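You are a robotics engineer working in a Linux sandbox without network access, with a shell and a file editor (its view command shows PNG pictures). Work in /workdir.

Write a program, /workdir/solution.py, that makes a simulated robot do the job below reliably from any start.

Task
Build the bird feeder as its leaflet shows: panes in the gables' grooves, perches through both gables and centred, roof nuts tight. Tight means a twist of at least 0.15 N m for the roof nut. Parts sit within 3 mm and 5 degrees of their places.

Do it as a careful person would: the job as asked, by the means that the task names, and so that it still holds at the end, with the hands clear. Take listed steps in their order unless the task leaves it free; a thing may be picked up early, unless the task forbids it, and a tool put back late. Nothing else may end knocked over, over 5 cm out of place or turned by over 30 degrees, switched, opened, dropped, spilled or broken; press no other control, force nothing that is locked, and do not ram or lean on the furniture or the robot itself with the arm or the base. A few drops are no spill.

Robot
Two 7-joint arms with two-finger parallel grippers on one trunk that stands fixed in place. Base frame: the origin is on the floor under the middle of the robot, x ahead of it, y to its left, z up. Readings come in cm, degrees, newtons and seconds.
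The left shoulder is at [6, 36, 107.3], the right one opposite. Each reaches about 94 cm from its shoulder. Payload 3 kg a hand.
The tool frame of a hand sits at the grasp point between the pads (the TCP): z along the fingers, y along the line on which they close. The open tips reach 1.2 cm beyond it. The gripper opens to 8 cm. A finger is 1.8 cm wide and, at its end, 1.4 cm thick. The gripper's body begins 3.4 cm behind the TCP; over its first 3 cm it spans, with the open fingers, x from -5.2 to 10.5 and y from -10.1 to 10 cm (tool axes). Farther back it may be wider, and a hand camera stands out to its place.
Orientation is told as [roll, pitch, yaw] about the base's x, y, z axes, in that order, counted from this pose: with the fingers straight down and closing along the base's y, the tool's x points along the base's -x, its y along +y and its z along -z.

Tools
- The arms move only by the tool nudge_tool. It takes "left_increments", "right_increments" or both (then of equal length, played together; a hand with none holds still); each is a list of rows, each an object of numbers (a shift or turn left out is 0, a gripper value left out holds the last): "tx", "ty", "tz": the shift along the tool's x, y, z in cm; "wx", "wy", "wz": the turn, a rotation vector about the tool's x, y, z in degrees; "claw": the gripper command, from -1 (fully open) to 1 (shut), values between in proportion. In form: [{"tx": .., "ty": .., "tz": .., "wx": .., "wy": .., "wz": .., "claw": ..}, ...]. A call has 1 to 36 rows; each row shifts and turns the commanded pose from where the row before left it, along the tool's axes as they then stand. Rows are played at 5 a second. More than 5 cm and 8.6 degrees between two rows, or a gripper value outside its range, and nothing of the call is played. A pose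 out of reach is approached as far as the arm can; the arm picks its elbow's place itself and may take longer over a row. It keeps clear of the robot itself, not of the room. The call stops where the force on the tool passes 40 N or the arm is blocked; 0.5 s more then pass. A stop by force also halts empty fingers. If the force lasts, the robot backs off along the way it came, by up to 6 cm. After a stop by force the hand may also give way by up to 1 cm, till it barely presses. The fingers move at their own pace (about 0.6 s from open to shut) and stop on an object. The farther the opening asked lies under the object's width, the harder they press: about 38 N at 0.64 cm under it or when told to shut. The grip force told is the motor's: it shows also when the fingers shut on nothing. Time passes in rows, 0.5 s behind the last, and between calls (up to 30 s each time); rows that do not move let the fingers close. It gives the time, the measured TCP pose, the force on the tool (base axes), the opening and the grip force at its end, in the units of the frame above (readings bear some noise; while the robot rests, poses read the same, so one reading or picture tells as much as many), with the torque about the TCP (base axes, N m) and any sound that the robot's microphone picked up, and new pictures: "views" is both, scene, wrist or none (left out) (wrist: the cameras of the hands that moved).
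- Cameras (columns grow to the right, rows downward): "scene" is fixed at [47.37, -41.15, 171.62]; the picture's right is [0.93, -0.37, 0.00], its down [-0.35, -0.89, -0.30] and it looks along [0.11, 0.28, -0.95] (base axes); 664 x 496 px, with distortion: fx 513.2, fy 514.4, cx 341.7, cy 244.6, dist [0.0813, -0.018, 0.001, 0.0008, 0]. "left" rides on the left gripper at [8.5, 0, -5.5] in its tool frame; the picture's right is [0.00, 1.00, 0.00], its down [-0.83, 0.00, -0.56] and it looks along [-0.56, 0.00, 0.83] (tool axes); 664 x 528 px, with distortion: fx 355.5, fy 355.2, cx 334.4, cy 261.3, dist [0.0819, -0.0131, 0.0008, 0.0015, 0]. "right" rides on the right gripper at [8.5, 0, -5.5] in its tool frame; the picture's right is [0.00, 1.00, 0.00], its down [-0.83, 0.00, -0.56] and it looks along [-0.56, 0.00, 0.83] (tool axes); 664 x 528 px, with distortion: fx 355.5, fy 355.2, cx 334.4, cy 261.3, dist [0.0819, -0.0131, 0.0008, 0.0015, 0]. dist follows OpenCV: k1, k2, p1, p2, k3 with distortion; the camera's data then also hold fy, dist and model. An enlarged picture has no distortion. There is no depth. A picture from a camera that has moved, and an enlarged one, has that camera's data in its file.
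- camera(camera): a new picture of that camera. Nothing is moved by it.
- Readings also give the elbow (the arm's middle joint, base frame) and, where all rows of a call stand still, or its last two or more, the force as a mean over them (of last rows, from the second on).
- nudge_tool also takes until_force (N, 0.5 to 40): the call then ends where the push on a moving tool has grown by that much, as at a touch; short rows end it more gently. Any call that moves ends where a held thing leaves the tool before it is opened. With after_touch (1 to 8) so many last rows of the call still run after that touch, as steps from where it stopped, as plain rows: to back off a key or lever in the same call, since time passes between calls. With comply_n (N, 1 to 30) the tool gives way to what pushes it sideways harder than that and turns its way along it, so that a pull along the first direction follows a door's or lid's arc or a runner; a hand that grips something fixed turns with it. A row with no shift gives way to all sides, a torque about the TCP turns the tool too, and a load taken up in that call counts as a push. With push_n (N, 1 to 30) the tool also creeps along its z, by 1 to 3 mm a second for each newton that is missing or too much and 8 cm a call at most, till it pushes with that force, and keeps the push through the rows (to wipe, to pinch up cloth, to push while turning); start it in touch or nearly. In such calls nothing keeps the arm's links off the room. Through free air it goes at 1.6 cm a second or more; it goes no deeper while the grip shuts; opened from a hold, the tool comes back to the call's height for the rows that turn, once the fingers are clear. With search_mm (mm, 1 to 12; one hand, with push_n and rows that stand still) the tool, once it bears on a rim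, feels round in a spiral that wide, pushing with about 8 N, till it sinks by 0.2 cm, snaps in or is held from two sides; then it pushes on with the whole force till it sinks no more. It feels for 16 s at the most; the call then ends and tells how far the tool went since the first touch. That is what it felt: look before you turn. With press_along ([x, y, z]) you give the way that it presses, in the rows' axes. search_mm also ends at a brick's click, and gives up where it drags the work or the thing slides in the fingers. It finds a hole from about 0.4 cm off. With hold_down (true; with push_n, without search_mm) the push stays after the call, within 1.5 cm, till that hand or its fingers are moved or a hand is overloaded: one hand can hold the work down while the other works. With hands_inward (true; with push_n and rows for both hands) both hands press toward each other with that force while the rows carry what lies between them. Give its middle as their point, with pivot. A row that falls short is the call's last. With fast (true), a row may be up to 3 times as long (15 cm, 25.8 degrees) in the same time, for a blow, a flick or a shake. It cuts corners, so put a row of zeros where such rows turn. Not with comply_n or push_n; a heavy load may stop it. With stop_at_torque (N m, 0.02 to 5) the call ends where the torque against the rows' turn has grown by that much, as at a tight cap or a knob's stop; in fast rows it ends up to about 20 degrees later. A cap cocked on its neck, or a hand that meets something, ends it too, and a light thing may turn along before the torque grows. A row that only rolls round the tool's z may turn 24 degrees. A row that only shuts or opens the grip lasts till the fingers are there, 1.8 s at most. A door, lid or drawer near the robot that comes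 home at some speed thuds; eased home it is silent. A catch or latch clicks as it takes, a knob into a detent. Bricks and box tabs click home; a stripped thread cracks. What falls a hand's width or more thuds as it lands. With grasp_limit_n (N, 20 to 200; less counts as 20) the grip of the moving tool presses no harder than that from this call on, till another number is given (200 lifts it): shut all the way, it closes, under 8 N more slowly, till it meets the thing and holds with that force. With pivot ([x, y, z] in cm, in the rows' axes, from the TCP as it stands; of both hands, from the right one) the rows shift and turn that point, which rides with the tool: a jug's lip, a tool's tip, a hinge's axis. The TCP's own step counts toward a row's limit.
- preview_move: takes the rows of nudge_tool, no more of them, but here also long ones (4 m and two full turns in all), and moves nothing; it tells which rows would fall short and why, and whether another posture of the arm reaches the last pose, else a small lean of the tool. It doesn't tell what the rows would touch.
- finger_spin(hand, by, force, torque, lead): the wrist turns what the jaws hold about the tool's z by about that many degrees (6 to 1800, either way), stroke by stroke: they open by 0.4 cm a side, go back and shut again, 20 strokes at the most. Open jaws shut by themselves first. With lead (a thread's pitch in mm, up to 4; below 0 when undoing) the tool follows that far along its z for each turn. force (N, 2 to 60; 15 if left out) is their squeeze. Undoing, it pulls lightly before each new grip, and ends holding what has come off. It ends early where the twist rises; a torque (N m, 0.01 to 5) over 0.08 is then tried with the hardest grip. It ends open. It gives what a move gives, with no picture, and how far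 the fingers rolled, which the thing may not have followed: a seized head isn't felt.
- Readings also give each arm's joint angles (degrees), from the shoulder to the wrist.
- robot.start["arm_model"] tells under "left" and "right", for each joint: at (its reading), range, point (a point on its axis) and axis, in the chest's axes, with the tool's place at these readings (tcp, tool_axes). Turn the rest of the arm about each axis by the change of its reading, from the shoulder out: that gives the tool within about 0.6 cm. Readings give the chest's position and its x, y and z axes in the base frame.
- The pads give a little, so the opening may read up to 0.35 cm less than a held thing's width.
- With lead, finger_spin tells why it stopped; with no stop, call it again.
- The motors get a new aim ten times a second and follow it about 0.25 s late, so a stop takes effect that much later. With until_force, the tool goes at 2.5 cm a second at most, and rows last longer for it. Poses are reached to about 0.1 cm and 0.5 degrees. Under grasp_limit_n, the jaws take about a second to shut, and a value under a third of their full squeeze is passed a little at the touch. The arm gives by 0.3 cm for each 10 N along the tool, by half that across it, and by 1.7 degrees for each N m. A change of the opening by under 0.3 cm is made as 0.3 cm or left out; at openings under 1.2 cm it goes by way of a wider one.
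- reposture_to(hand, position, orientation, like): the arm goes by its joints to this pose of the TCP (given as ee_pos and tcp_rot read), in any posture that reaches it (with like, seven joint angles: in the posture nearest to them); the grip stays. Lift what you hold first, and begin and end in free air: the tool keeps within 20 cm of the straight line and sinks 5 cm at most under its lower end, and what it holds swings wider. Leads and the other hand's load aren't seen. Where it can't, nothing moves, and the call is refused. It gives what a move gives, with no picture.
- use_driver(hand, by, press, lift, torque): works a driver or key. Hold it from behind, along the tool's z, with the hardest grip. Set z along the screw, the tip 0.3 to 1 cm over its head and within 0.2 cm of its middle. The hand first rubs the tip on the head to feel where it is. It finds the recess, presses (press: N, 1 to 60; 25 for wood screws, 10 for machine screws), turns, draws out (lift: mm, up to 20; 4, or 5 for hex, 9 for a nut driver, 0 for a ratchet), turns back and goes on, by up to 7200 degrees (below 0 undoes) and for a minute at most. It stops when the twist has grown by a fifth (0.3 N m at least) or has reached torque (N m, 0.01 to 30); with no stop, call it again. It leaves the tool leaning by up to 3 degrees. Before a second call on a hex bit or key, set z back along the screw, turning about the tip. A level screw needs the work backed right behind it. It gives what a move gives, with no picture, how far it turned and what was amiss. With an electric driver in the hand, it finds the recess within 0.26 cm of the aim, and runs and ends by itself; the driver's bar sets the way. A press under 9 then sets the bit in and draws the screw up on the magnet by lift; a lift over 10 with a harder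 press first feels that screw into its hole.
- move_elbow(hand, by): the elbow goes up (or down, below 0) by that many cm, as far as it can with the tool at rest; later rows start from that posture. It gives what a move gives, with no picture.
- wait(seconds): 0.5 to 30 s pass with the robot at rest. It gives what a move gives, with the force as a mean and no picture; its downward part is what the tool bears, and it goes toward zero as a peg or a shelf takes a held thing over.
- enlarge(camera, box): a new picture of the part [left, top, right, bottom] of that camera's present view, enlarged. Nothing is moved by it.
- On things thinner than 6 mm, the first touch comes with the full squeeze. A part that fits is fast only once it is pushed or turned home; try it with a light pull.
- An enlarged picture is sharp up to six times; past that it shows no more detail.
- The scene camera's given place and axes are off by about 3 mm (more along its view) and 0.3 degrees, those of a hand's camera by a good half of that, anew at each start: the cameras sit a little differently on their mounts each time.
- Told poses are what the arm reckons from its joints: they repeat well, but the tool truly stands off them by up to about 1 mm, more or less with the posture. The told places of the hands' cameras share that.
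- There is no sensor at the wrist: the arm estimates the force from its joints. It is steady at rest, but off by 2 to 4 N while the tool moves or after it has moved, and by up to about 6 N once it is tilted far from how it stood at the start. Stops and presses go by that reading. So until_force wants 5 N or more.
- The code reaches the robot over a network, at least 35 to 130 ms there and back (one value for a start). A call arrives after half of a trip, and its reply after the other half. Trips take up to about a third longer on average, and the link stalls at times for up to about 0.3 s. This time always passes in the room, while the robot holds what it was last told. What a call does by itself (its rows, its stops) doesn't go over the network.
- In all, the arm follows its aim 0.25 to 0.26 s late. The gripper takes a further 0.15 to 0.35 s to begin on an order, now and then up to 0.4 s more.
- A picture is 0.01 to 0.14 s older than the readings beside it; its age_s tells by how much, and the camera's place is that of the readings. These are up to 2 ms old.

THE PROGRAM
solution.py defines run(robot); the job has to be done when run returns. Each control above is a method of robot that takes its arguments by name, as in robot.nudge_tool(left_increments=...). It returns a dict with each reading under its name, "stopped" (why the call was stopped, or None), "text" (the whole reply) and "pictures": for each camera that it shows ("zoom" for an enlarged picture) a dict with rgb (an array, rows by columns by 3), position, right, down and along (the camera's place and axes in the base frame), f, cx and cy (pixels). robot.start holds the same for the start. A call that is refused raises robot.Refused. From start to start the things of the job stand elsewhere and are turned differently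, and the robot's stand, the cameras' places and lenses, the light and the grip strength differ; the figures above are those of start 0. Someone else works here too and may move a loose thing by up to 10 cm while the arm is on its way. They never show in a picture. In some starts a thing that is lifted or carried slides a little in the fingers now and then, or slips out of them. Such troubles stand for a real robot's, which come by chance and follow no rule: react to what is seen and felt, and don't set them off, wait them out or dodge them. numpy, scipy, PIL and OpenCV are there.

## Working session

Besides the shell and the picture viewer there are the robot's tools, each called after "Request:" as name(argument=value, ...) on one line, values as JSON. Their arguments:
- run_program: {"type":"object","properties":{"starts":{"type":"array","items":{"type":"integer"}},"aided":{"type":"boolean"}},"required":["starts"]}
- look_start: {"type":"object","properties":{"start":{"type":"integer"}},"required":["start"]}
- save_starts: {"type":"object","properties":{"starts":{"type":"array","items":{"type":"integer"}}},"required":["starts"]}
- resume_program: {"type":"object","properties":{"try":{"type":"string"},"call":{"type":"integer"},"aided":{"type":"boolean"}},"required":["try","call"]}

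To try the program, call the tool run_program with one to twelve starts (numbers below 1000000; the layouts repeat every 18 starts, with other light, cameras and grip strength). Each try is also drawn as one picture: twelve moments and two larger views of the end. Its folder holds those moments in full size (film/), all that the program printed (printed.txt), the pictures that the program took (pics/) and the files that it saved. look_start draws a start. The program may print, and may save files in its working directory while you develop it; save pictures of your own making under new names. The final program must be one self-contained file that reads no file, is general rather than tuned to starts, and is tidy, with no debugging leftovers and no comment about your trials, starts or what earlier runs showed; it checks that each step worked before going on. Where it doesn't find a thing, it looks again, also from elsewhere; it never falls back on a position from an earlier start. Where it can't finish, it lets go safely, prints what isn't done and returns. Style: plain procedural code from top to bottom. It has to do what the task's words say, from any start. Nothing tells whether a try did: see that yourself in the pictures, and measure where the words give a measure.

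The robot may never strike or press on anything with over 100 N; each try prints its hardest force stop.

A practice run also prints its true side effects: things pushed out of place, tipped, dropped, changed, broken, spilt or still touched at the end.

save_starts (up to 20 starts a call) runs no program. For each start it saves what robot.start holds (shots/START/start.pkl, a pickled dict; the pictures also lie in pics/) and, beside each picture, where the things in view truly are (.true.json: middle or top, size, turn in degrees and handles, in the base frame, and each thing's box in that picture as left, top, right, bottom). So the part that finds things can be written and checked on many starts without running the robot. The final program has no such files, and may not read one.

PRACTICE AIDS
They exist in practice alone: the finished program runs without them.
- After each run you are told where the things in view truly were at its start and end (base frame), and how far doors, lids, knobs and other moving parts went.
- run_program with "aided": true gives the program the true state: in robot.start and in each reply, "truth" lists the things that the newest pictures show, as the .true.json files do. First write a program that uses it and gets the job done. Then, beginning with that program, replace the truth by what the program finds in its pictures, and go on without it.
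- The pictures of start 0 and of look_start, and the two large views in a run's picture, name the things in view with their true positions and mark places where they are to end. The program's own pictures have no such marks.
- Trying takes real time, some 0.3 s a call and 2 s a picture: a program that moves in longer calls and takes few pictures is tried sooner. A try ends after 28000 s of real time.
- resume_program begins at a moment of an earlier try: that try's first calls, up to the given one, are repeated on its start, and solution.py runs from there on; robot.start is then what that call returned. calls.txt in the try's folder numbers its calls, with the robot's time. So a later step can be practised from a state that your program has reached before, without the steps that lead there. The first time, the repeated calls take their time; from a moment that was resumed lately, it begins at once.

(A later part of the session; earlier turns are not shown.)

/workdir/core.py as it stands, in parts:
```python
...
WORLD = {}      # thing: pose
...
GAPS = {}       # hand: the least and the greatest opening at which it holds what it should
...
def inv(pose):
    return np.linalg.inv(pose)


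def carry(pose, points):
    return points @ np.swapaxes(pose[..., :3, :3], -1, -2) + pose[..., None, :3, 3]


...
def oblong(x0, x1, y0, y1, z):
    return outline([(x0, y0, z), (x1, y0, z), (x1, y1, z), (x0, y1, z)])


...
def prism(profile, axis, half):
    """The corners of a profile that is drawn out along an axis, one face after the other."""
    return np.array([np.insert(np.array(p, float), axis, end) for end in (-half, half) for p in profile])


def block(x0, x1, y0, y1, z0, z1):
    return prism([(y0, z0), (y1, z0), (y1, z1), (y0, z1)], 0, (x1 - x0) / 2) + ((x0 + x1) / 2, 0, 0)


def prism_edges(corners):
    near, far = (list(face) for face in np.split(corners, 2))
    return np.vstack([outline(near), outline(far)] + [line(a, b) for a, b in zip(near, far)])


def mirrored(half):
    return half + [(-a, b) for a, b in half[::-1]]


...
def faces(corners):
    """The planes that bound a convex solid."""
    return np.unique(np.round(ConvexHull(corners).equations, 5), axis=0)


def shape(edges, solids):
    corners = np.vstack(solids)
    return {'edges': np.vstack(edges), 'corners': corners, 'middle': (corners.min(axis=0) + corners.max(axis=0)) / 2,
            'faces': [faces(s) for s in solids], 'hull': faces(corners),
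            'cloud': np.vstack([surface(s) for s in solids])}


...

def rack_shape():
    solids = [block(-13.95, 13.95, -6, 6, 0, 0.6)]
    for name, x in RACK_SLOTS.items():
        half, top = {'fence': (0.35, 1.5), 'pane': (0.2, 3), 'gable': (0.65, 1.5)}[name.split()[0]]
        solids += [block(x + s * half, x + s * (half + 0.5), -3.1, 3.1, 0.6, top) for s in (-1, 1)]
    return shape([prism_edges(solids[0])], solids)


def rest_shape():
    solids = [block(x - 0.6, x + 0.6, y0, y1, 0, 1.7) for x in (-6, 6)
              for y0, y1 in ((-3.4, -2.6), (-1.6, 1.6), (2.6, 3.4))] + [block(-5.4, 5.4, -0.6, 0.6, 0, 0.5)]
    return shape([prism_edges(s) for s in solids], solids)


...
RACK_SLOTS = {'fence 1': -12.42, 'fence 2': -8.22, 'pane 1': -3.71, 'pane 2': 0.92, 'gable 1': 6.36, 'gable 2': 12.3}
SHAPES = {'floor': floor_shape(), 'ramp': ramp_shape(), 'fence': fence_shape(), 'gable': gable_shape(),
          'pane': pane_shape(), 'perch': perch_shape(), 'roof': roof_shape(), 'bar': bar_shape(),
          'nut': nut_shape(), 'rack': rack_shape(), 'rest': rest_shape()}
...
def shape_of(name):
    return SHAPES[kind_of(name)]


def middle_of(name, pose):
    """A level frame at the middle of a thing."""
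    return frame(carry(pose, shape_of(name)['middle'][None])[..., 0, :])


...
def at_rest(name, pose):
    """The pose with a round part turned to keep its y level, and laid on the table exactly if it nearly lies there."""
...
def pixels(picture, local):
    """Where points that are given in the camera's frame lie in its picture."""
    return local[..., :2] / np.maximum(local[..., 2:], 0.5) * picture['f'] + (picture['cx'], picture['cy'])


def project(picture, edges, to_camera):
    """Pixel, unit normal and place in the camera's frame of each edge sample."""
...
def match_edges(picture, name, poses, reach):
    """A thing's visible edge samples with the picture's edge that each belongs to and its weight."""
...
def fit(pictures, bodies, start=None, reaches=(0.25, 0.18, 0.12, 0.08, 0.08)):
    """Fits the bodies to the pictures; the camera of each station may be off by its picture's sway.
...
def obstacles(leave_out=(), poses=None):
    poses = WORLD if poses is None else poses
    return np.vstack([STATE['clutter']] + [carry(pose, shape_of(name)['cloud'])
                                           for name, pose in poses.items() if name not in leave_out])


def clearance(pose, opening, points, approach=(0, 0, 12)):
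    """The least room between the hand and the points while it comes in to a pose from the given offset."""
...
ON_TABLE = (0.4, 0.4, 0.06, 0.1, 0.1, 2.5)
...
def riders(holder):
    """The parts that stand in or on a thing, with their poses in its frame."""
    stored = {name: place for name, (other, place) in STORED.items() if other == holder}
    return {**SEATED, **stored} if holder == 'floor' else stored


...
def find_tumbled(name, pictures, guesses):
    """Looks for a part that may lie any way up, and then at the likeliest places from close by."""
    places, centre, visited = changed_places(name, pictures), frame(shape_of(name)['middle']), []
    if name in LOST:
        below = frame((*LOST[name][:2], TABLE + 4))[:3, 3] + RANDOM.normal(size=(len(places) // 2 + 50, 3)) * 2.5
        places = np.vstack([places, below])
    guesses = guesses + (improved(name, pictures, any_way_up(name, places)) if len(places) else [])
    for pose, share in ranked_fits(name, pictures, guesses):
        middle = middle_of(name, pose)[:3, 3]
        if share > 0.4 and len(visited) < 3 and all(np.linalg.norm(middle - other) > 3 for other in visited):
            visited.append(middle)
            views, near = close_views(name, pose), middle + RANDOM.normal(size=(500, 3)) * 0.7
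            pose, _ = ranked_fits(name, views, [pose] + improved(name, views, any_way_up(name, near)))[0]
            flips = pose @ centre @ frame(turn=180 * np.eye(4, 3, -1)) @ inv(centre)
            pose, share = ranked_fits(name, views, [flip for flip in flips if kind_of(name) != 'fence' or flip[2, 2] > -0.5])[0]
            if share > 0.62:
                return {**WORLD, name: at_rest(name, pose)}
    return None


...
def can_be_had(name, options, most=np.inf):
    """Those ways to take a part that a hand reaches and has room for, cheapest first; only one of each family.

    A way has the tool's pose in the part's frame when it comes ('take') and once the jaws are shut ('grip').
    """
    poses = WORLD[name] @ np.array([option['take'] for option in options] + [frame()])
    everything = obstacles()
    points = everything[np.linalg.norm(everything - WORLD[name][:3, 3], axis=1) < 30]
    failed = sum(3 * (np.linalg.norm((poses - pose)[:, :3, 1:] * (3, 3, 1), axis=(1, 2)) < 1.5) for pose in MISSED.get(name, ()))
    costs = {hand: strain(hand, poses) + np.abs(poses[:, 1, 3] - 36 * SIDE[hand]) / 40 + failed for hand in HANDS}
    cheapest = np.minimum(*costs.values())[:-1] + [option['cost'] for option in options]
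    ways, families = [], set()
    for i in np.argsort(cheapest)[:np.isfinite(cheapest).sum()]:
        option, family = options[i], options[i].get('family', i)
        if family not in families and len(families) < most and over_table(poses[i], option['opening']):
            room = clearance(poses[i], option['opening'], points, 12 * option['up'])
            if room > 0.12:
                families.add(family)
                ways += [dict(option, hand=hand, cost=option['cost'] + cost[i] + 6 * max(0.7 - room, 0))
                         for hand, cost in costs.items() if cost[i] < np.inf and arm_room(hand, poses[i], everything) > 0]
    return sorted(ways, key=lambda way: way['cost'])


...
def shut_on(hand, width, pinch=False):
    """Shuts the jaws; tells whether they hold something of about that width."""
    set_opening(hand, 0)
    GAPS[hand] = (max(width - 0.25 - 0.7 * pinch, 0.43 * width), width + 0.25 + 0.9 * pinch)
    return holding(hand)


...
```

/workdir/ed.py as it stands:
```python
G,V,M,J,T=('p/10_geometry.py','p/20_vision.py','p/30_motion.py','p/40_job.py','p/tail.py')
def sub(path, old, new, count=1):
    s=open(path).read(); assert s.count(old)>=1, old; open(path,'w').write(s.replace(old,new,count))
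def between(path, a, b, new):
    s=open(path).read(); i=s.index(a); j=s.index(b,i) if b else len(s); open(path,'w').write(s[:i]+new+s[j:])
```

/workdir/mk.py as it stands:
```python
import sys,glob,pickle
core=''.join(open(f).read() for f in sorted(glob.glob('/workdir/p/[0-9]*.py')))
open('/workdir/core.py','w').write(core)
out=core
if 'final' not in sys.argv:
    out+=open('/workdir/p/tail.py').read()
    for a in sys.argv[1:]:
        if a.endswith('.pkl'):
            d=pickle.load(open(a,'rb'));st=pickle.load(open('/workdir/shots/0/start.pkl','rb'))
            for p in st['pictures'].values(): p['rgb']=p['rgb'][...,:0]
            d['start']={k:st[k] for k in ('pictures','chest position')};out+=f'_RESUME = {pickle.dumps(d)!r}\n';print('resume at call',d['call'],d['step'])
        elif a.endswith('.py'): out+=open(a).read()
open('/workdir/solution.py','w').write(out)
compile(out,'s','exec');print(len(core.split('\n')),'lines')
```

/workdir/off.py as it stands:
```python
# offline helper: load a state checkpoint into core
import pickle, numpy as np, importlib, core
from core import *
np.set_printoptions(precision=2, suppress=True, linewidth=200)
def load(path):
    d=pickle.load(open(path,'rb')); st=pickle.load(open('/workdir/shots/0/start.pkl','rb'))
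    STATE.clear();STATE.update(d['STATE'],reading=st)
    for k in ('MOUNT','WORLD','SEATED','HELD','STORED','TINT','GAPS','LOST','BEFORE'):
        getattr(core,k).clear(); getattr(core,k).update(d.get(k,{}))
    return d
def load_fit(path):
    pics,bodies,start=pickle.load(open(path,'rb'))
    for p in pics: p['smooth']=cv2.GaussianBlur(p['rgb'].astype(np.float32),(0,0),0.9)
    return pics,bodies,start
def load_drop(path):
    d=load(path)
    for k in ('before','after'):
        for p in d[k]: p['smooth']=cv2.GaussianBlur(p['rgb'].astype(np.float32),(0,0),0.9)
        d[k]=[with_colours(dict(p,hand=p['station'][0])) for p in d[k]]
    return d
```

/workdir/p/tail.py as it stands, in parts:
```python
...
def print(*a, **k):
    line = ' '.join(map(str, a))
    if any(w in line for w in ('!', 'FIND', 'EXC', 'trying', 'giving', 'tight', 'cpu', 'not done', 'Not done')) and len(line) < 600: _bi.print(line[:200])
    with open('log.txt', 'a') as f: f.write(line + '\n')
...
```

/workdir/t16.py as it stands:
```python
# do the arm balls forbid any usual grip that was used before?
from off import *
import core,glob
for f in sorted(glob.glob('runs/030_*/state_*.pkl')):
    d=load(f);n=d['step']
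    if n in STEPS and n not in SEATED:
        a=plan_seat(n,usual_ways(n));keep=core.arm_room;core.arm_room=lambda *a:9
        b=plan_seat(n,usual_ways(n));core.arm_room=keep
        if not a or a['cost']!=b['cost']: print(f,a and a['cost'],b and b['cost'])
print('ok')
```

View /workdir/pics/v.jpg

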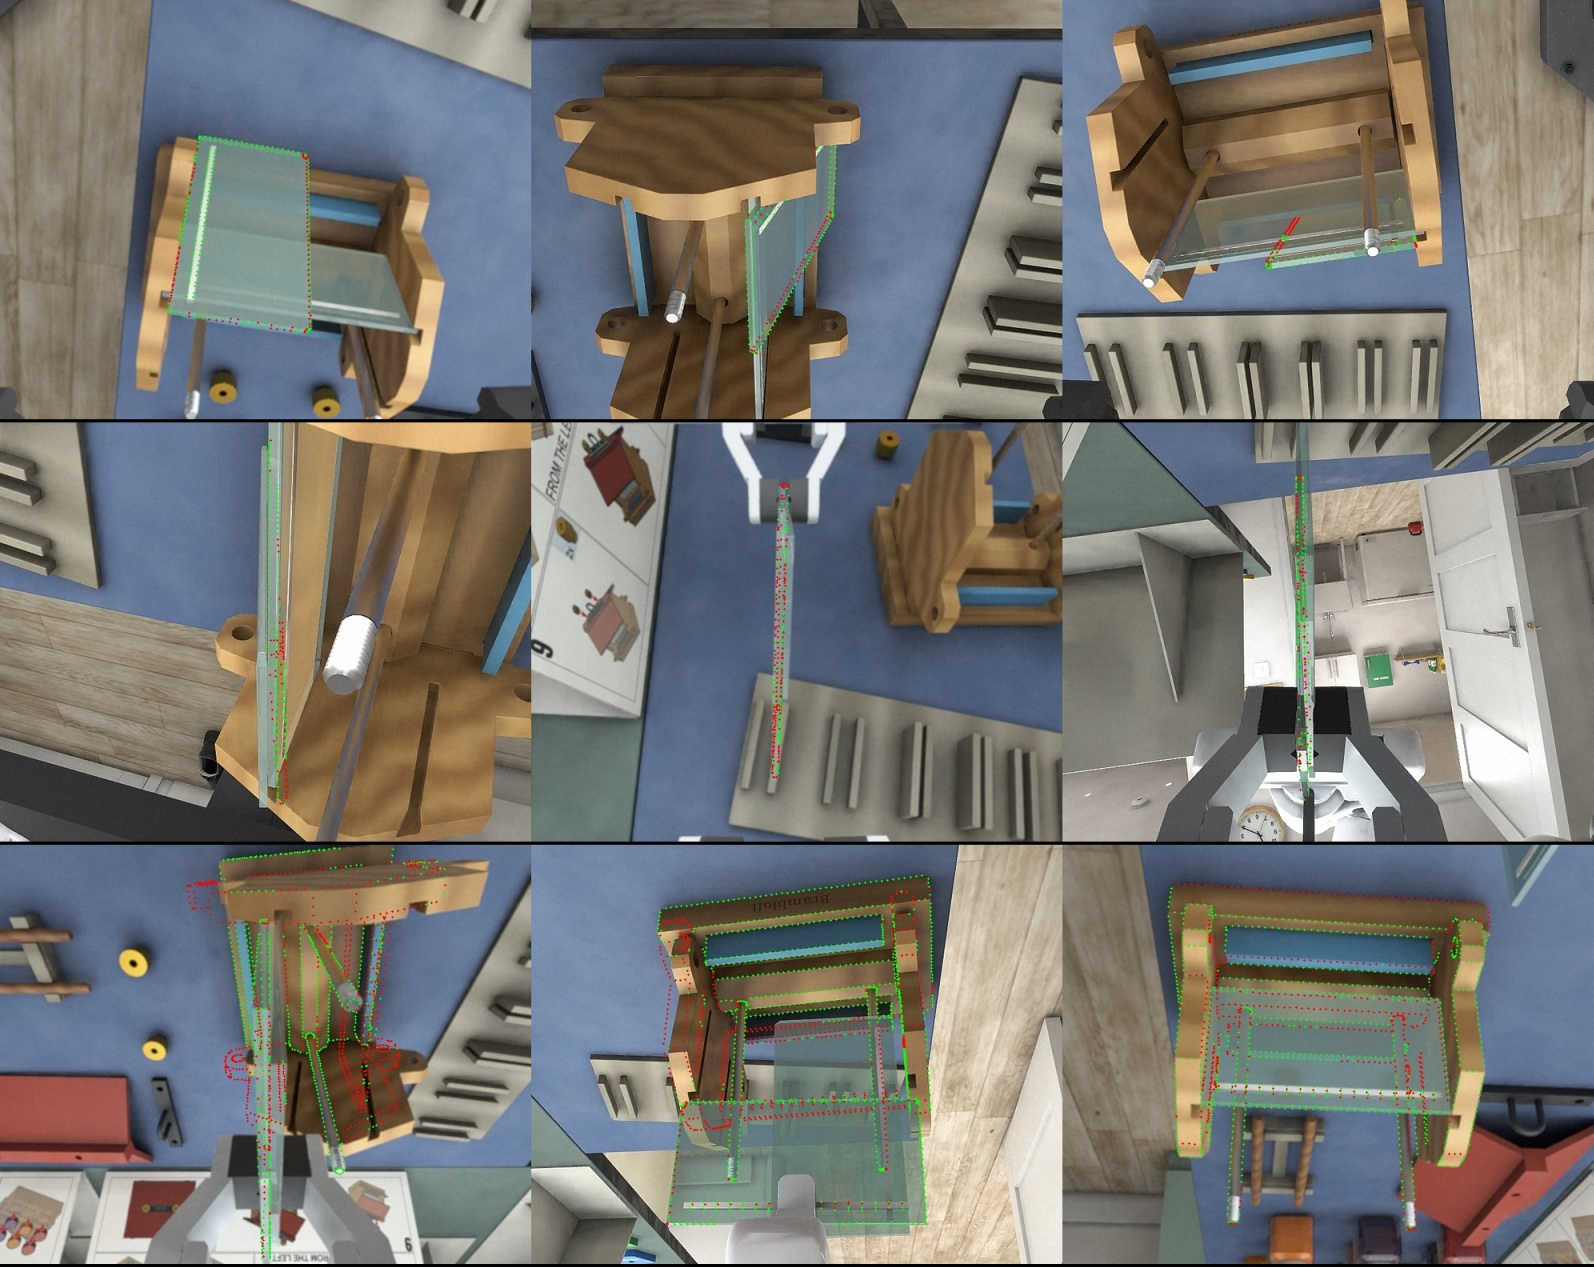

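```bash
cd /workdir && cat > t18.py <<'E'
from off import *
out=[]
name,pics,g,W,tint=pickle.load(open('runs/034_start72/best006.pkl','rb'))
for p in pics:
    im=cv2.resize(p['rgb'][...,::-1].copy(),None,fx=1.5,fy=1.5)
    for n,x in RACK_SLOTS.items():
        half, top = {'fence': (0.35, 1.5), 'pane': (0.2, 3), 'gable': (0.65, 1.5)}[n.split()[0]]
        for s in (-1,1):
            e=prism_edges(block(x + s * half, x + s * (half + 0.5), -3.1, 3.1, 0.6, top))
            for u in project(p,e,inv(p['pose'])@W['rack'])[0]: cv2.circle(im,(int(u[0]*1.5),int(u[1]*1.5)),1,(0,0,255),-1)
    for u in project(p,shape_of('rack')['edges'],inv(p['pose'])@W['rack'])[0]: cv2.circle(im,(int(u[0]*1.5),int(u[1]*1.5)),1,(0,255,0),-1)
    out.append(im)
cv2.imwrite('pics/v.jpg',np.hstack([out[0][:420],out[2][370:790]]))
E
python t18.py
```

```text
Traceback (most recent call last):
  File "/workdir/t18.py", line 13, in <module>
    cv2.imwrite('pics/v.jpg',np.hstack([out[0][:420],out[2][370:790]]))
                             ~~~~~~~~~^^^^^^^^^^^^^^^^^^^^^^^^^^^^^^^^
ValueError: all the input array dimensions except for the concatenation axis must match exactly, but along dimension 0, the array at index 0 has size 420 and the array at index 1 has size 416
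```

View /workdir/pics/v.jpg

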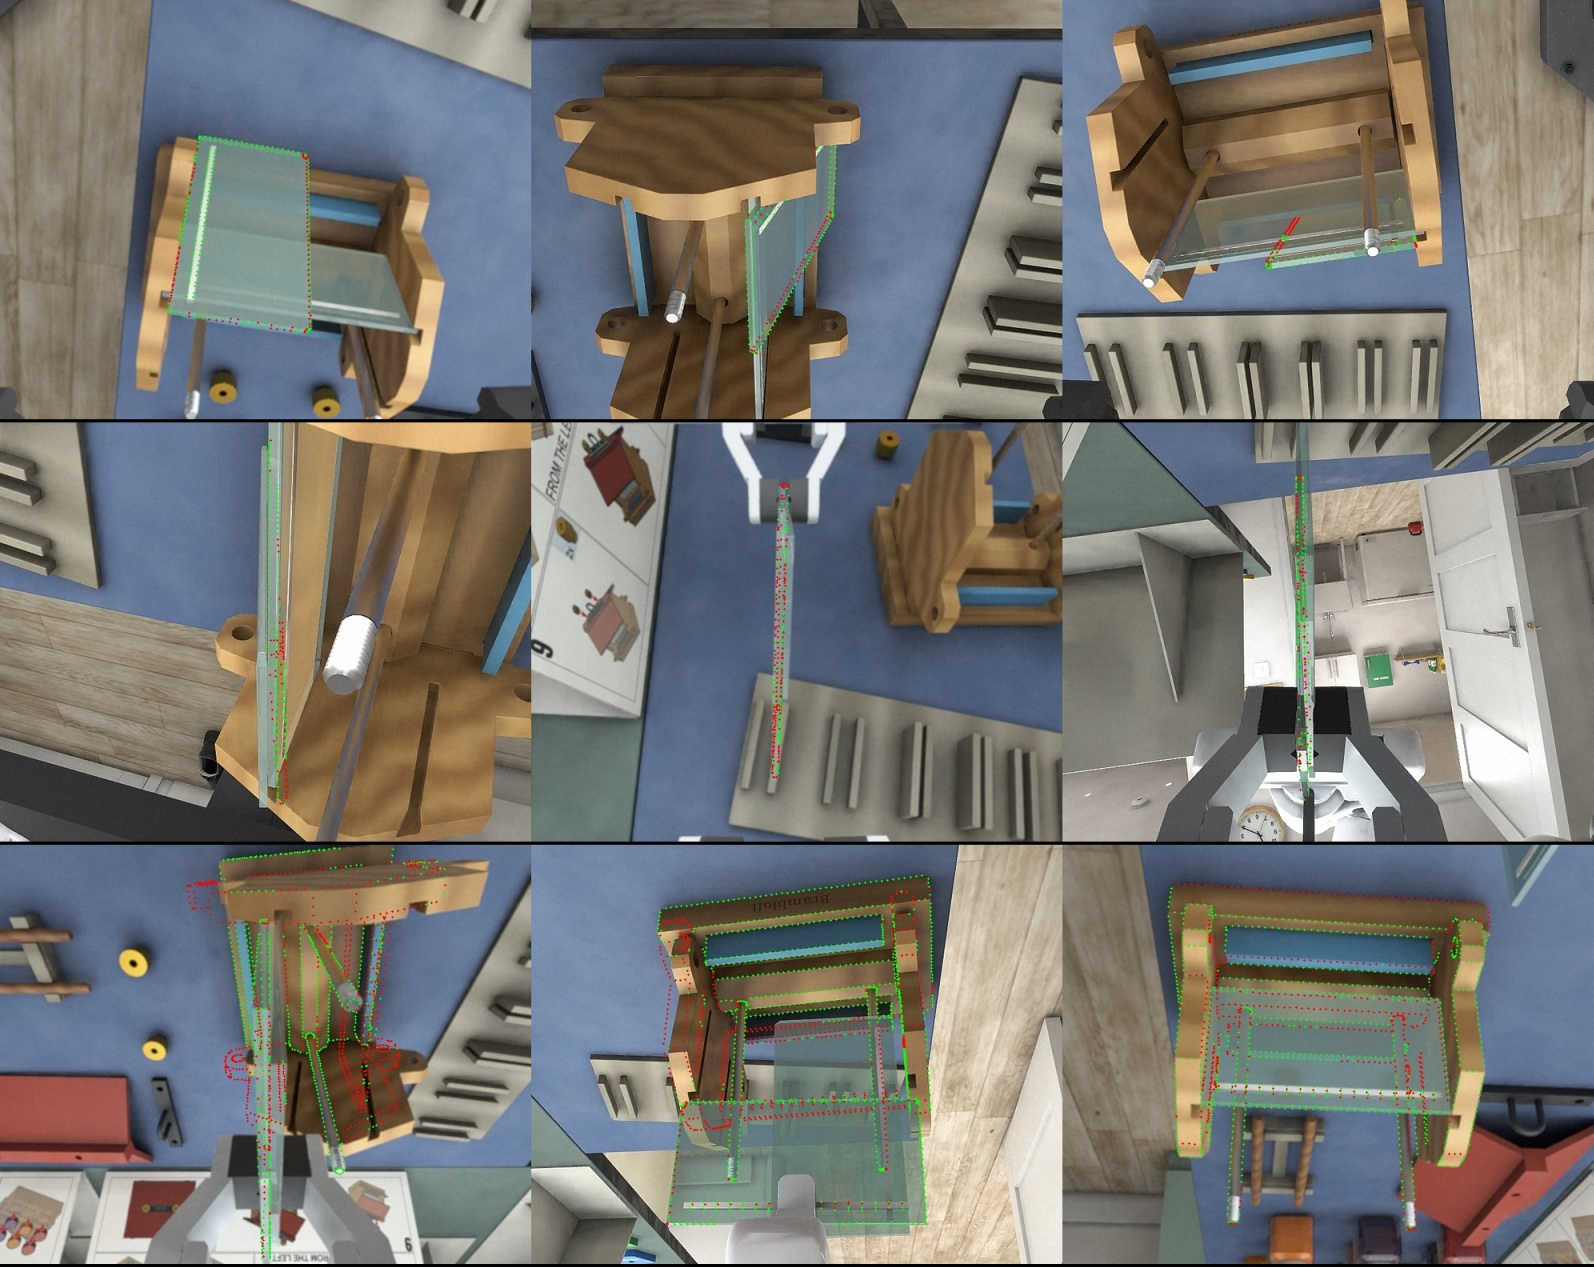

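```bash
cd /workdir && sed -i 's/out\[0\]\[:420\],out\[2\]\[370:790\]/out[0][:400],out[2][370:770]/' t18.py && python t18.py
```

```text
(no output)
```

View /workdir/pics/v.jpg

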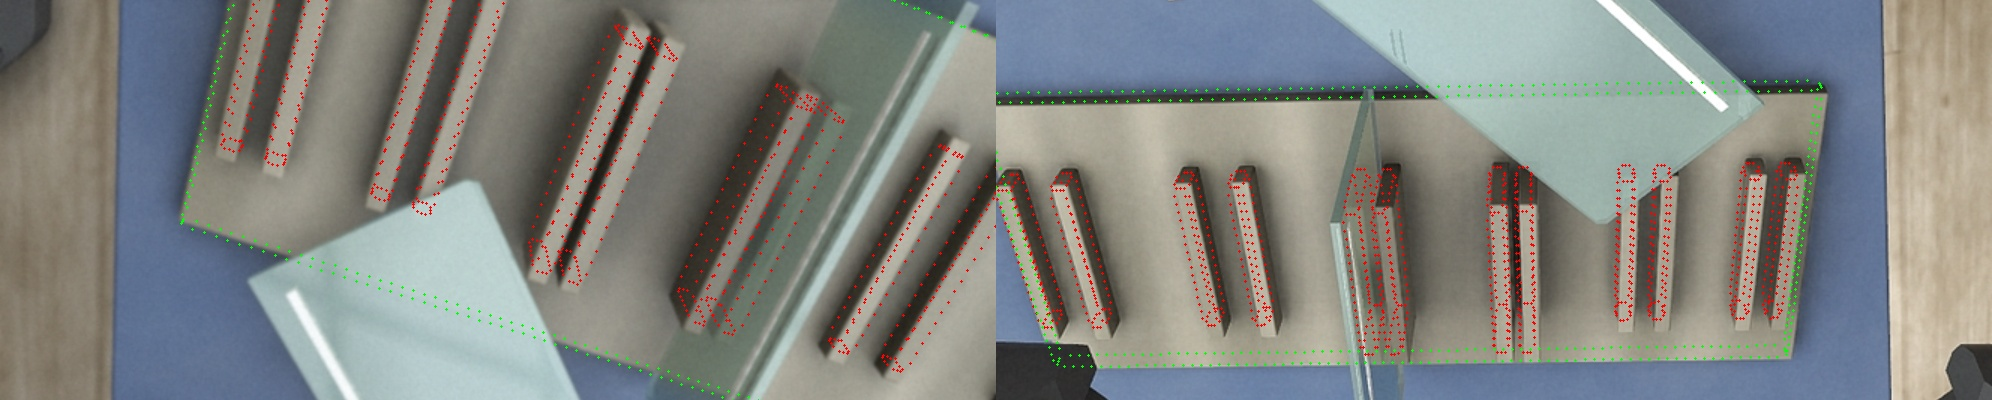

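```bash
cd /workdir && cat > t19.py <<'E'
from off import *
import core
from scipy.optimize import minimize
sets=[]
for f in ('runs/034_start72/best006.pkl','runs/033_start72/best016.pkl','runs/034_start72/best022.pkl'):
    name,pics,g,W,tint=pickle.load(open(f,'rb'))
    for p in pics: p['smooth']=cv2.GaussianBlur(p['rgb'].astype(np.float32),(0,0),0.9)
    W[name]=g[0];sets.append((pics,W))
def mk(v):
    L,t,hf,hp,hg,wf,wp,wg=v
    solids = [block(-13.95, 13.95, -6, 6, 0, 0.6)];E=[prism_edges(solids[0])]
    for name, x in RACK_SLOTS.items():
        half, top = {'fence': (wf, hf), 'pane': (wp, hp), 'gable': (wg, hg)}[name.split()[0]]
        for s in (-1,1):
            solids.append(block(x + s * half, x + s * (half + t), -L, L, 0.6, top));E.append(oblong(x+s*half,x+s*(half+t),-L,L,top))
    c=np.vstack(solids)
    SHAPES['rack']=dict(SHAPES['rack'],edges=np.vstack(E),faces=[faces(s) for s in solids])
v=np.array([3.4,0.55,1.8,3.1,1.8,.35,.2,.65])
def cost(v,views):
    mk(v);tot=0
    for view,poses in views:
        m=match_edges(view,'rack',poses,0.2)
        if m:
            s,_,loc=project(view,m['edges'],inv(view['pose'])@poses['rack']);d=np.sum((m['spots']-s)*m['normal'],axis=1)*loc[:,2]/view['f']
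            tot+=np.sum(m['weight']*np.exp(-(d/0.05)**2))/len(d)**0.5
    return -tot
for it in range(3):
    mk(v);views=[]
    for pics,W in sets:
        poses,found,sw=fit(pics,[(['rack'],W['rack'],(0.4,0.4,0.03,.05,.05,1.5))],W)
        views+=[(dict(p,pose=p['pose']@sw[p['station']]),poses) for p in pics];print(round(found['rack'],2),end=' ')
    for i in range(len(v)):
        c=[(cost(v+np.eye(8)[i]*d,views),d) for d in np.array([-3,-2,-1,0,1,2,3])*(0.08,0.04,0.02)[it]*(1 if i in (0,2,3,4) else .5)]
        v[i]+=min(c)[1]
    print(v)
E
python t19.py
```

```text
0.75 0.84 0.8 [3.56 0.55 1.72 3.1  1.72 0.39 0.2  0.69]
0.81 0.9 0.91 [3.56 0.53 1.72 3.1  1.68 0.39 0.2  0.69]
0.8 0.89 0.94 [3.54 0.54 1.7  3.1  1.68 0.38 0.2  0.69]
```

```bash
cd /workdir && python - <<'E'
import json,glob
d=json.load(open(glob.glob('shots/0/pics/*scene*.true.json')[0]))
for t in (d if isinstance(d,list) else d.get('things',d)):
    if any(k in str(t) for k in ('pane','fence')): print(t)
E
cat > t20.py <<'E'
from off import *
import core
sets=[]
for f in ('runs/034_start72/best006.pkl','runs/034_start72/best011.pkl','runs/033_start72/best051.pkl','runs/034_start72/best003.pkl'):
    name,pics,g,W,tint=pickle.load(open(f,'rb'))
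    for p in pics: p['smooth']=cv2.GaussianBlur(p['rgb'].astype(np.float32),(0,0),0.9)
    W[name]=g[0];sets.append((name,pics,W))
name,pics,W=sets[2];out=[]
pics2,b,st=load_fit('runs/033_start72/fit052.pkl')
for p,W in [(pics2[0],st)]+[(p,W) for p in pics[1:]]:
  for c in ((-6.4,0,0),(6.4,0,0)):
    u=pixels(p,carry(inv(p['pose'])@W[name],np.array([c])))[0].astype(int)
    im=np.pad(p['rgb'],((40,40),(40,40),(0,0)))[u[1]:u[1]+80,u[0]:u[0]+80,::-1];out.append(cv2.resize(im,(320,320),interpolation=cv2.INTER_CUBIC))
cv2.imwrite('pics/v.jpg',np.hstack(out))
E
python t20.py
```

```text
{'name': 'seed fence', 'centre': [52.5, 9.7, 76.2], 'size': [11.0, 0.6, 3.2], 'yaw': -100.0, 'tilt': 0, 'foot_top_z': [74.6, 77.8], 'box': [267, 129, 281, 184]}
{'name': 'window pane', 'centre': [61.1, 8.2, 78.1], 'size': [13.2, 0.3, 7.0], 'yaw': -100.0, 'tilt': 0, 'foot_top_z': [74.6, 81.6], 'box': [307, 106, 323, 180]}
{'name': 'seed fence', 'centre': [56.7, 9.0, 76.2], 'size': [11.0, 0.6, 3.2], 'yaw': -100.0, 'tilt': 0, 'foot_top_z': [74.6, 77.8], 'box': [287, 125, 301, 180]}
{'name': 'window pane', 'centre': [65.6, 7.5, 78.1], 'size': [13.2, 0.3, 7.0], 'yaw': -100.0, 'tilt': 0, 'foot_top_z': [74.6, 81.6], 'box': [330, 101, 345, 176]}
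```

View /workdir/pics/v.jpg

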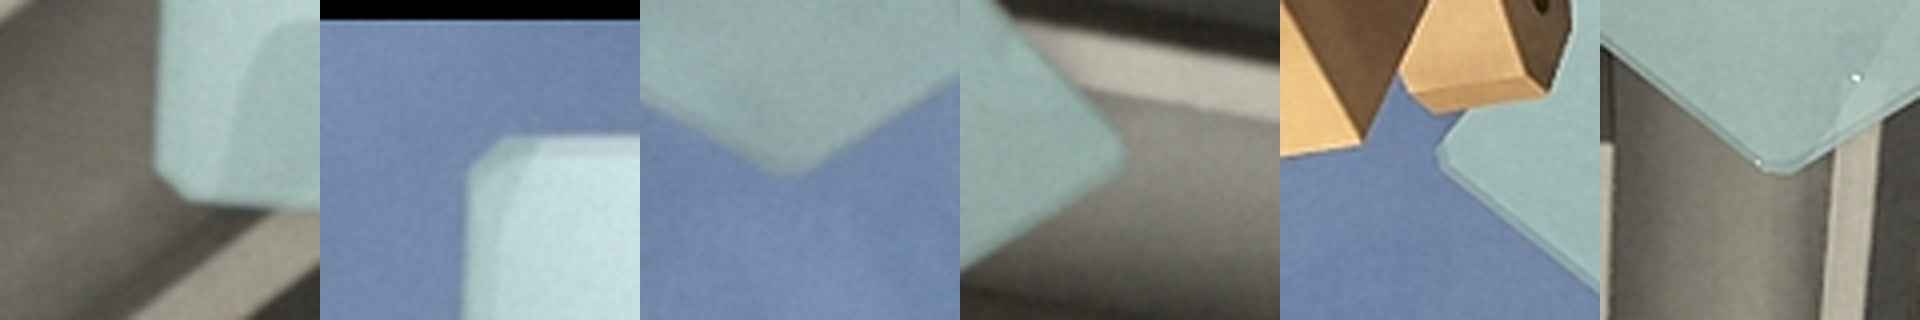

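```bash
cd /workdir && cat > t20.py <<'E'
from off import *
import core
sets=[]
for f in ('runs/034_start72/best006.pkl','runs/034_start72/best011.pkl','runs/033_start72/best051.pkl','runs/034_start72/best003.pkl'):
    name,pics,g,W,tint=pickle.load(open(f,'rb'))
    for p in pics: p['smooth']=cv2.GaussianBlur(p['rgb'].astype(np.float32),(0,0),0.9)
    W[name]=g[0];sets.append((name,pics,W))
solid = prism(mirrored([(6.4, 0), (6.6, 0.28), (6.6, 7)]), 1, 0.15)
SHAPES['pane']=dict(SHAPES['pane'],edges=prism_edges(solid))
for name,pics,W in sets:
    poses,found,sw=fit(pics,[([name],middle_of(name,W[name]),(.1,.1,.1,1,1,1))],W);P=poses[name]
    print(found,(inv(W[name])@P)[:3,3])
    for p in pics:
        v=dict(p,pose=p['pose']@sw[p['station']]);s=np.sign(carry(inv(P),v['pose'][None,:3,3])[0,1])
        z=np.arange(5.4,6.8,0.02);pts=np.array([[(x,.16*s,k) for x in np.linspace(-4,4,9)] for k in z])
        u=pixels(v,carry(inv(v['pose'])@P,pts.reshape(-1,3))).astype(np.float32)
        pr=np.median(cv2.remap(p['rgb'].astype(np.float32).mean(axis=2),u[:,None],None,cv2.INTER_LINEAR).reshape(len(z),-1),axis=1);g=np.gradient(pr)
        print('   ',round(z[g.argmax()],2),round(z[g.argmin()],2),round(g.max(),1))
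E
python t20.py
```

```text
{'pane 1': np.float64(0.6989247311827957)} [-0.    0.    0.01]
    5.9 6.22 8.9
    5.9 6.2 22.8
    5.9 6.2 28.0
{'pane 1': np.float64(0.7631935047361299)} [ 0. -0.  0.]
    5.9 6.22 7.9
    5.9 6.22 20.1
    5.88 6.22 27.5
{'pane 1': np.float64(0.7233468286099866)} [0. 0. 0.]
    5.88 6.2 8.3
    5.88 6.22 13.4
    5.88 6.2 22.7
{'pane 1': np.float64(0.670344827586207)} [ 0.01 -0.03  0.03]
    5.88 6.22 7.8
    5.86 6.2 19.3
    5.84 6.2 22.8
```

```bash
cd /workdir && python - <<'E'
from ed import *
between(G,"def rack_shape","def rest_shape",'''def rack_shape():
    solids = [block(-13.95, 13.95, -6, 6, 0, 0.6)]
    edges = [prism_edges(solids[0])]
    for (name, x), s in itertools.product(RACK_SLOTS.items(), (-1, 1)):
        half, top = {'fence': (0.37, 1.7), 'pane': (0.2, 3.1), 'gable': (0.68, 1.7)}[name.split()[0]]
        solids.append(block(x + s * half, x + s * (half + 0.55), -3.52, 3.52, 0.6, top))
        edges.append(oblong(x + s * half, x + s * (half + 0.55), -3.52, 3.52, top)[::2])
    return shape(edges, solids)


''')
sub(J,'''            room = clearance(poses[i], option['opening'], points, 12 * option['up'])
            if room > 0.12:
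''','''            room = clearance(poses[i], option['opening'], points, 12 * option['up'])
            caught = np.all(np.abs(carry(inv(poses[i]), others) + (0, 0, 1.1)) < (0.9, option['opening'] / 2, 2.3), axis=1)
            if room > 0.12 and not caught.any():
''')
sub(J,'''    everything = obstacles()
''','''    everything, others = obstacles(), obstacles([name])
''')
sub(J,"    GAPS[hand] = (max(width - 0.25 - 0.7 * pinch, 0.43 * width), width + 0.25 + 0.9 * pinch)","    GAPS[hand] = (max(width - 0.25 - 0.7 * pinch, 0.43 * width), min(width + 0.25 + 0.9 * pinch, 1.4 * width))")
sub(J,'''                return {**WORLD, name: at_rest(name, pose)}
''','''                bodies = [([name], middle_of(name, pose), (0.05, 0.05, 0.05, 0.5, 0.5, 0.5))]
                bodies += [([holder, *riders(holder)], WORLD[holder], np.divide(ON_TABLE, 2)) for holder in ('floor', 'rack') if holder in WORLD]
                poses = fit(views, bodies, {**WORLD, name: pose})[0]
                return {**poses, name: at_rest(name, poses[name])}
''')
E
cat > xd.py <<'E'
_DROP = {'fence 1': 0.3, 'fence 2': 0.42, 'gable 1': 0.35, 'gable 2': 0.5, 'pane 1': 0.3, 'pane 2': 0.42}
_COUNT = 6
E
python mk.py runs/030_start88/state_fence1.pkl xd.py; python t16.py
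```

```text
resume at call 103 fence 1
1841 lines
ok
```

Request:
resume_program(try="030_start88", call=103)

```text
start 88: the program ran to its end; ended at 1044 s after 245 calls; force stops 0; side effects: none; picture: runs/035_start88/film.png
truly, at the start (base frame, cm): feeder floor middle [84.1, -20.6, 82.3], turned -113.0 degrees; gable middle [80.9, 2.2, 80.6], turned -9.0 degrees; seed fence middle [62.4, 5.1, 76.2], turned -99.0 degrees; window pane middle [71.0, 3.7, 78.1], turned -99.0 degrees; perch middle [62.1, -47.2, 75.6], turned -85.0 degrees; gable middle [86.8, 1.3, 80.6], turned -9.0 degrees; seed fence middle [66.6, 4.4, 76.2], turned -99.0 degrees; window pane middle [75.5, 3.0, 78.1], turned -99.0 degrees; perch middle [66.3, -46.8, 75.6], turned -85.0 degrees; seed ramp middle [73.5, -44.1, 75.0], turned -68.0 degrees; roof middle [86.9, -42.1, 76.6], turned -90.0 degrees; hanger bar middle [63.0, -22.9, 76.0], turned -112.0 degrees; roof nut middle [72.5, -21.8, 74.9], turned -14.0 degrees; roof nut middle [71.8, -30.0, 74.9], turned -81.0 degrees; dowel rest middle [64.2, -47.0, 74.8], turned -85.0 degrees; apricot jam jar middle [68.5, -63.0, 77.3], turned -86.0 degrees
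truly, at the end (base frame, cm): feeder floor middle [68.0, -12.0, 82.3], turned 0.0 degrees; gable middle [74.8, -12.0, 80.8], turned 0.0 degrees; seed fence middle [68.0, -7.4, 76.4], turned 0.0 degrees; window pane middle [71.0, 3.8, 78.1], turned -99.0 degrees; perch middle [62.1, -47.2, 75.6], turned -85.0 degrees; gable middle [79.9, -3.1, 78.4], turned 7.0 degrees; seed fence middle [68.1, -16.6, 76.4], turned 0.0 degrees; window pane middle [75.5, 3.1, 78.1], turned -99.0 degrees; perch middle [66.3, -46.8, 75.6], turned -85.0 degrees; seed ramp middle [68.0, -12.0, 77.0], turned 0.0 degrees; roof middle [86.9, -42.1, 76.6], turned -90.0 degrees; hanger bar middle [64.0, -27.8, 76.0], turned -90.0 degrees; roof nut middle [78.0, -26.0, 74.9], turned -62.0 degrees; roof nut middle [71.8, -30.0, 74.9], turned -81.0 degrees; dowel rest middle [64.2, -47.0, 74.8], turned -85.0 degrees; apricot jam jar middle [68.5, -63.0, 77.3], turned -86.0 degrees
: thud'] ([63.16, 3.27, 93.11], 1.71, 'fence 1')
[373s c129] ! DROP fence 1 row 8 of 34 at [63.16, 3.24, 93.14]
[374s c130]   ! off goal left [68.02 -7.53 81.  ] [-0. -0. -0.] 0.0 by [16.94 84.96] joints [ 51.  30. -25. 100.  15.  53. -65.] pred [ 67. -35.  35.]
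the left hand was stopped on its way; trying again
[416s c144] FIND fence 1 [62.41  5.05] -> (array([62.91,  4.31]), 86)
[515s c179]   ! None ['heard: thud'] ([67.1, -3.49, 95.69], 1.69, 'fence 2')
[516s c180] ! DROP fence 2 row 11 of 33 at [67.11, -3.48, 95.65]
[518s c181]   ! off goal right [ 68.03 -16.72  81.  ] [-0. -0. -0.] 0.0 by [19.76 50.97] joints [ 21.  32.   9.  91.  -6.  58. -20.] pred [56. 17. 17.]
the right hand was stopped on its way; trying again
[563s c195] FIND fence 2 [66.57  4.39] -> (array([66.66, -0.91]), 61)
[727s c247]   ! None ['heard: thud'] ([79.29, -4.42, 100.63], 2.36, 'gable 1')
[728s c248] ! DROP gable 1 row 6 of 25 at [79.31, -4.44, 100.6]
[729s c249]   ! off goal right [ 74.83 -16.02  86.4 ] [30.  0.  0.] 90.0 by [18.85  7.23] joints [-10.  53.  46.  69. -10.  54. -61.] pred [  62.   11. -106.]
the right hand was stopped on its way; trying again
[780s c264] FIND gable 1 [80.87  2.09] -> (array([80.92,  1.93]), 81)
[877s c300]   ! None ['heard: thud'] ([82.65, -3.2, 103.81], 2.36, 'gable 2')
[878s c301] ! DROP gable 2 row 13 of 55 at [82.65, -3.15, 103.84]
[879s c302]   ! off goal right [61.21 -8.25 86.4 ] [-40.  -0.  -0.] 90.0 by [ 28.13 171.49] joints [11. 50. 15. 56. 16. 57. 87.] pred [ 61.  36. -39.]
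the right hand was stopped on its way; trying again
[926s c316] FIND gable 2 [86.82  1.19] -> (array([84.65, -1.92]), 102)
[926s c316] ! dragged False gable 2 [0. 0. 0.]
the gable cannot be taken from where it lies; trying again
[957s c322] ! dragged False gable 2 [0. 0. 0.]
the gable cannot be taken from where it lies; trying again
[968s c326] ! dragged False gable 2 [0. 0. 0.]
the gable cannot be taken from where it lies; trying again
[980s c330] ! dragged False gable 2 [0. 0. 0.]
the gable cannot be taken from where it lies; trying again
[992s c334] ! dragged False gable 2 [0. 0. 0.]
the gable cannot be taken from where it lies; trying again
[1005s c338] ! dragged False gable 2 [0. 0. 0.]
the gable cannot be taken from where it lies; trying again
[1017s c342] ! dragged False gable 2 [0. 0. 0.]
the gable cannot be taken from where it lies; trying again
[1028s c346] ! dragged False gable 2 [0. 0. 0.]
Not done ['gable 2', 'pane 1', 'pane 2']
cpu 237 end [1044s c348]
```

```bash
cd /workdir && grep "best\|take \|other ways\|next grip\|held off" runs/035_start88/log.txt | cut -c1-200 | tail -32 | head -26; f=$(ls runs/035_start88/best*.jpg | tail -1); cp $f pics/v.jpg
```

```text
[416s c144]   best005 fence 1 share 0.97 [62.87  4.3  77.21] z [ 0. -0. -1.] y [-1.    0.08 -0.  ] low 1.64 others [0.92 0.97 0.97]
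[416s c144]   best006 fence 1 share 0.97 [62.87  4.3  77.2 ] z [-0.  0.  1.] y [-1.    0.08 -0.  ] low 1.63 others [0.97]
[416s c144] take fence 1 left cost 2.5 grip [0.  0.  3.8] lean/yaw [ 0. -0.  0.] -94.0 stretch/q7 [ 56.7 -65. ]
[486s c168] take fence 2 right cost 5.8 grip [0.  0.  3.8] lean/yaw [-0.  0.  0.] 81.0 stretch/q7 [ 64.5 -47.4]
[530s c187]   best012 fence 2 share 0.91 [66.64 -0.98 75.92] z [ 0.05 -0.03  1.  ] y [ 0.88 -0.48 -0.06] low 0.33 others [0.91 0.86 0.84 0.79 0.8  0.64 0.74 0.76 0.71 0.65 0.65 0.61 0.62]
[563s c195]   best013 fence 2 share 0.94 [66.64 -0.92 76.18] z [ 0. -0. -1.] y [-0.88  0.48 -0.  ] low 0.61 others [0.94 0.94 0.7 ]
[563s c195]   best014 fence 2 share 0.95 [66.64 -0.92 76.18] z [-0.  0.  1.] y [-0.88  0.48 -0.  ] low 0.61 others [0.94]
[563s c195]   other ways fence 2 16 19.2s
[563s c195] take fence 2 right cost 3.2 grip [-2.4  0.   2.4] lean/yaw [ 0. -0.  0.] 61.0 stretch/q7 [ 59.9 -32.3]
[604s c201]   next grip left False [4.6  0.   1.64] [-1.  0. -0.] cost 0.0
[615s c205]   best016 fence 2 share 0.99 [ 70.99 -21.    91.15] z [-0.01 -0.71  0.7 ] y [-1.    0.01  0.  ] low 12.13 others [0.82 0.82 0.78]
[615s c205]   held off [0.03 0.41] gap 0.55
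[634s c211]   next grip right True [0.  0.  2.8] [ 0.  0. -1.] cost 3.9
[640s c215]   best017 fence 2 share 0.99 [ 70.99 -21.02  98.4 ] z [ 0.01 -0.7   0.71] y [-1.   -0.01  0.  ] low 19.43 others [0.99 0.95 0.85]
[640s c215]   held off [0.08 0.72] gap 0.56
[701s c238] take gable 1 right cost 6.9 grip [-3.9  0.   9.2] lean/yaw [30. -5.  0.] 81.0 stretch/q7 [ 68.7 -83. ]
[745s c256]   best022 gable 1 share 0.93 [80.97  1.91 80.6 ] z [-0.  0.  1.] y [-0.99  0.16 -0.  ] low 0.68 others [0.93 0.92 0.91 0.91 0.65 0.41 0.41 0.4  0.33 0.32 0.3 ]
[780s c264]   best023 gable 1 share 0.86 [80.94  1.93 80.6 ] z [0. 0. 1.] y [-0.99  0.16 -0.  ] low 0.68 others [0.86 0.86 0.86]
[780s c264]   best024 gable 1 share 0.85 [80.93  1.93 80.6 ] z [0. 0. 1.] y [-0.99  0.16 -0.  ] low 0.68 others [0.88 0.37 0.26]
[780s c264] take gable 1 right cost 6.9 grip [-3.9  0.   9.2] lean/yaw [30. -5.  0.] 81.0 stretch/q7 [ 68.6 -83.1]
[850s c291] take gable 2 right cost 28.7 grip [-3.9  0.   9.2] lean/yaw [ 39. -10.   0.] -97.0 stretch/q7 [71.3 88.9]
[892s c308]   best030 gable 2 share 0.50 [81.18 -2.95 79.28] z [-0.61 -0.06  0.79] y [0.78 0.13 0.61] low 0.12 others [0.5  0.46 0.2  0.17 0.17 0.15 0.14 0.16 0.14]
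[926s c316]   best031 gable 2 share 0.91 [79.8  -3.16 78.43] z [-0.81 -0.21  0.54] y [-0.54 -0.07 -0.84] low 0.50 others [0.72 0.72 0.21]
[926s c316]   best032 gable 2 share 0.91 [79.8  -3.16 78.43] z [-0.81 -0.21  0.54] y [-0.54 -0.07 -0.84] low 0.50 others [0.72 0.27 0.23]
[926s c316]   other ways gable 2 0 2.5s
[957s c322]   other ways gable 2 0 2.7s
```

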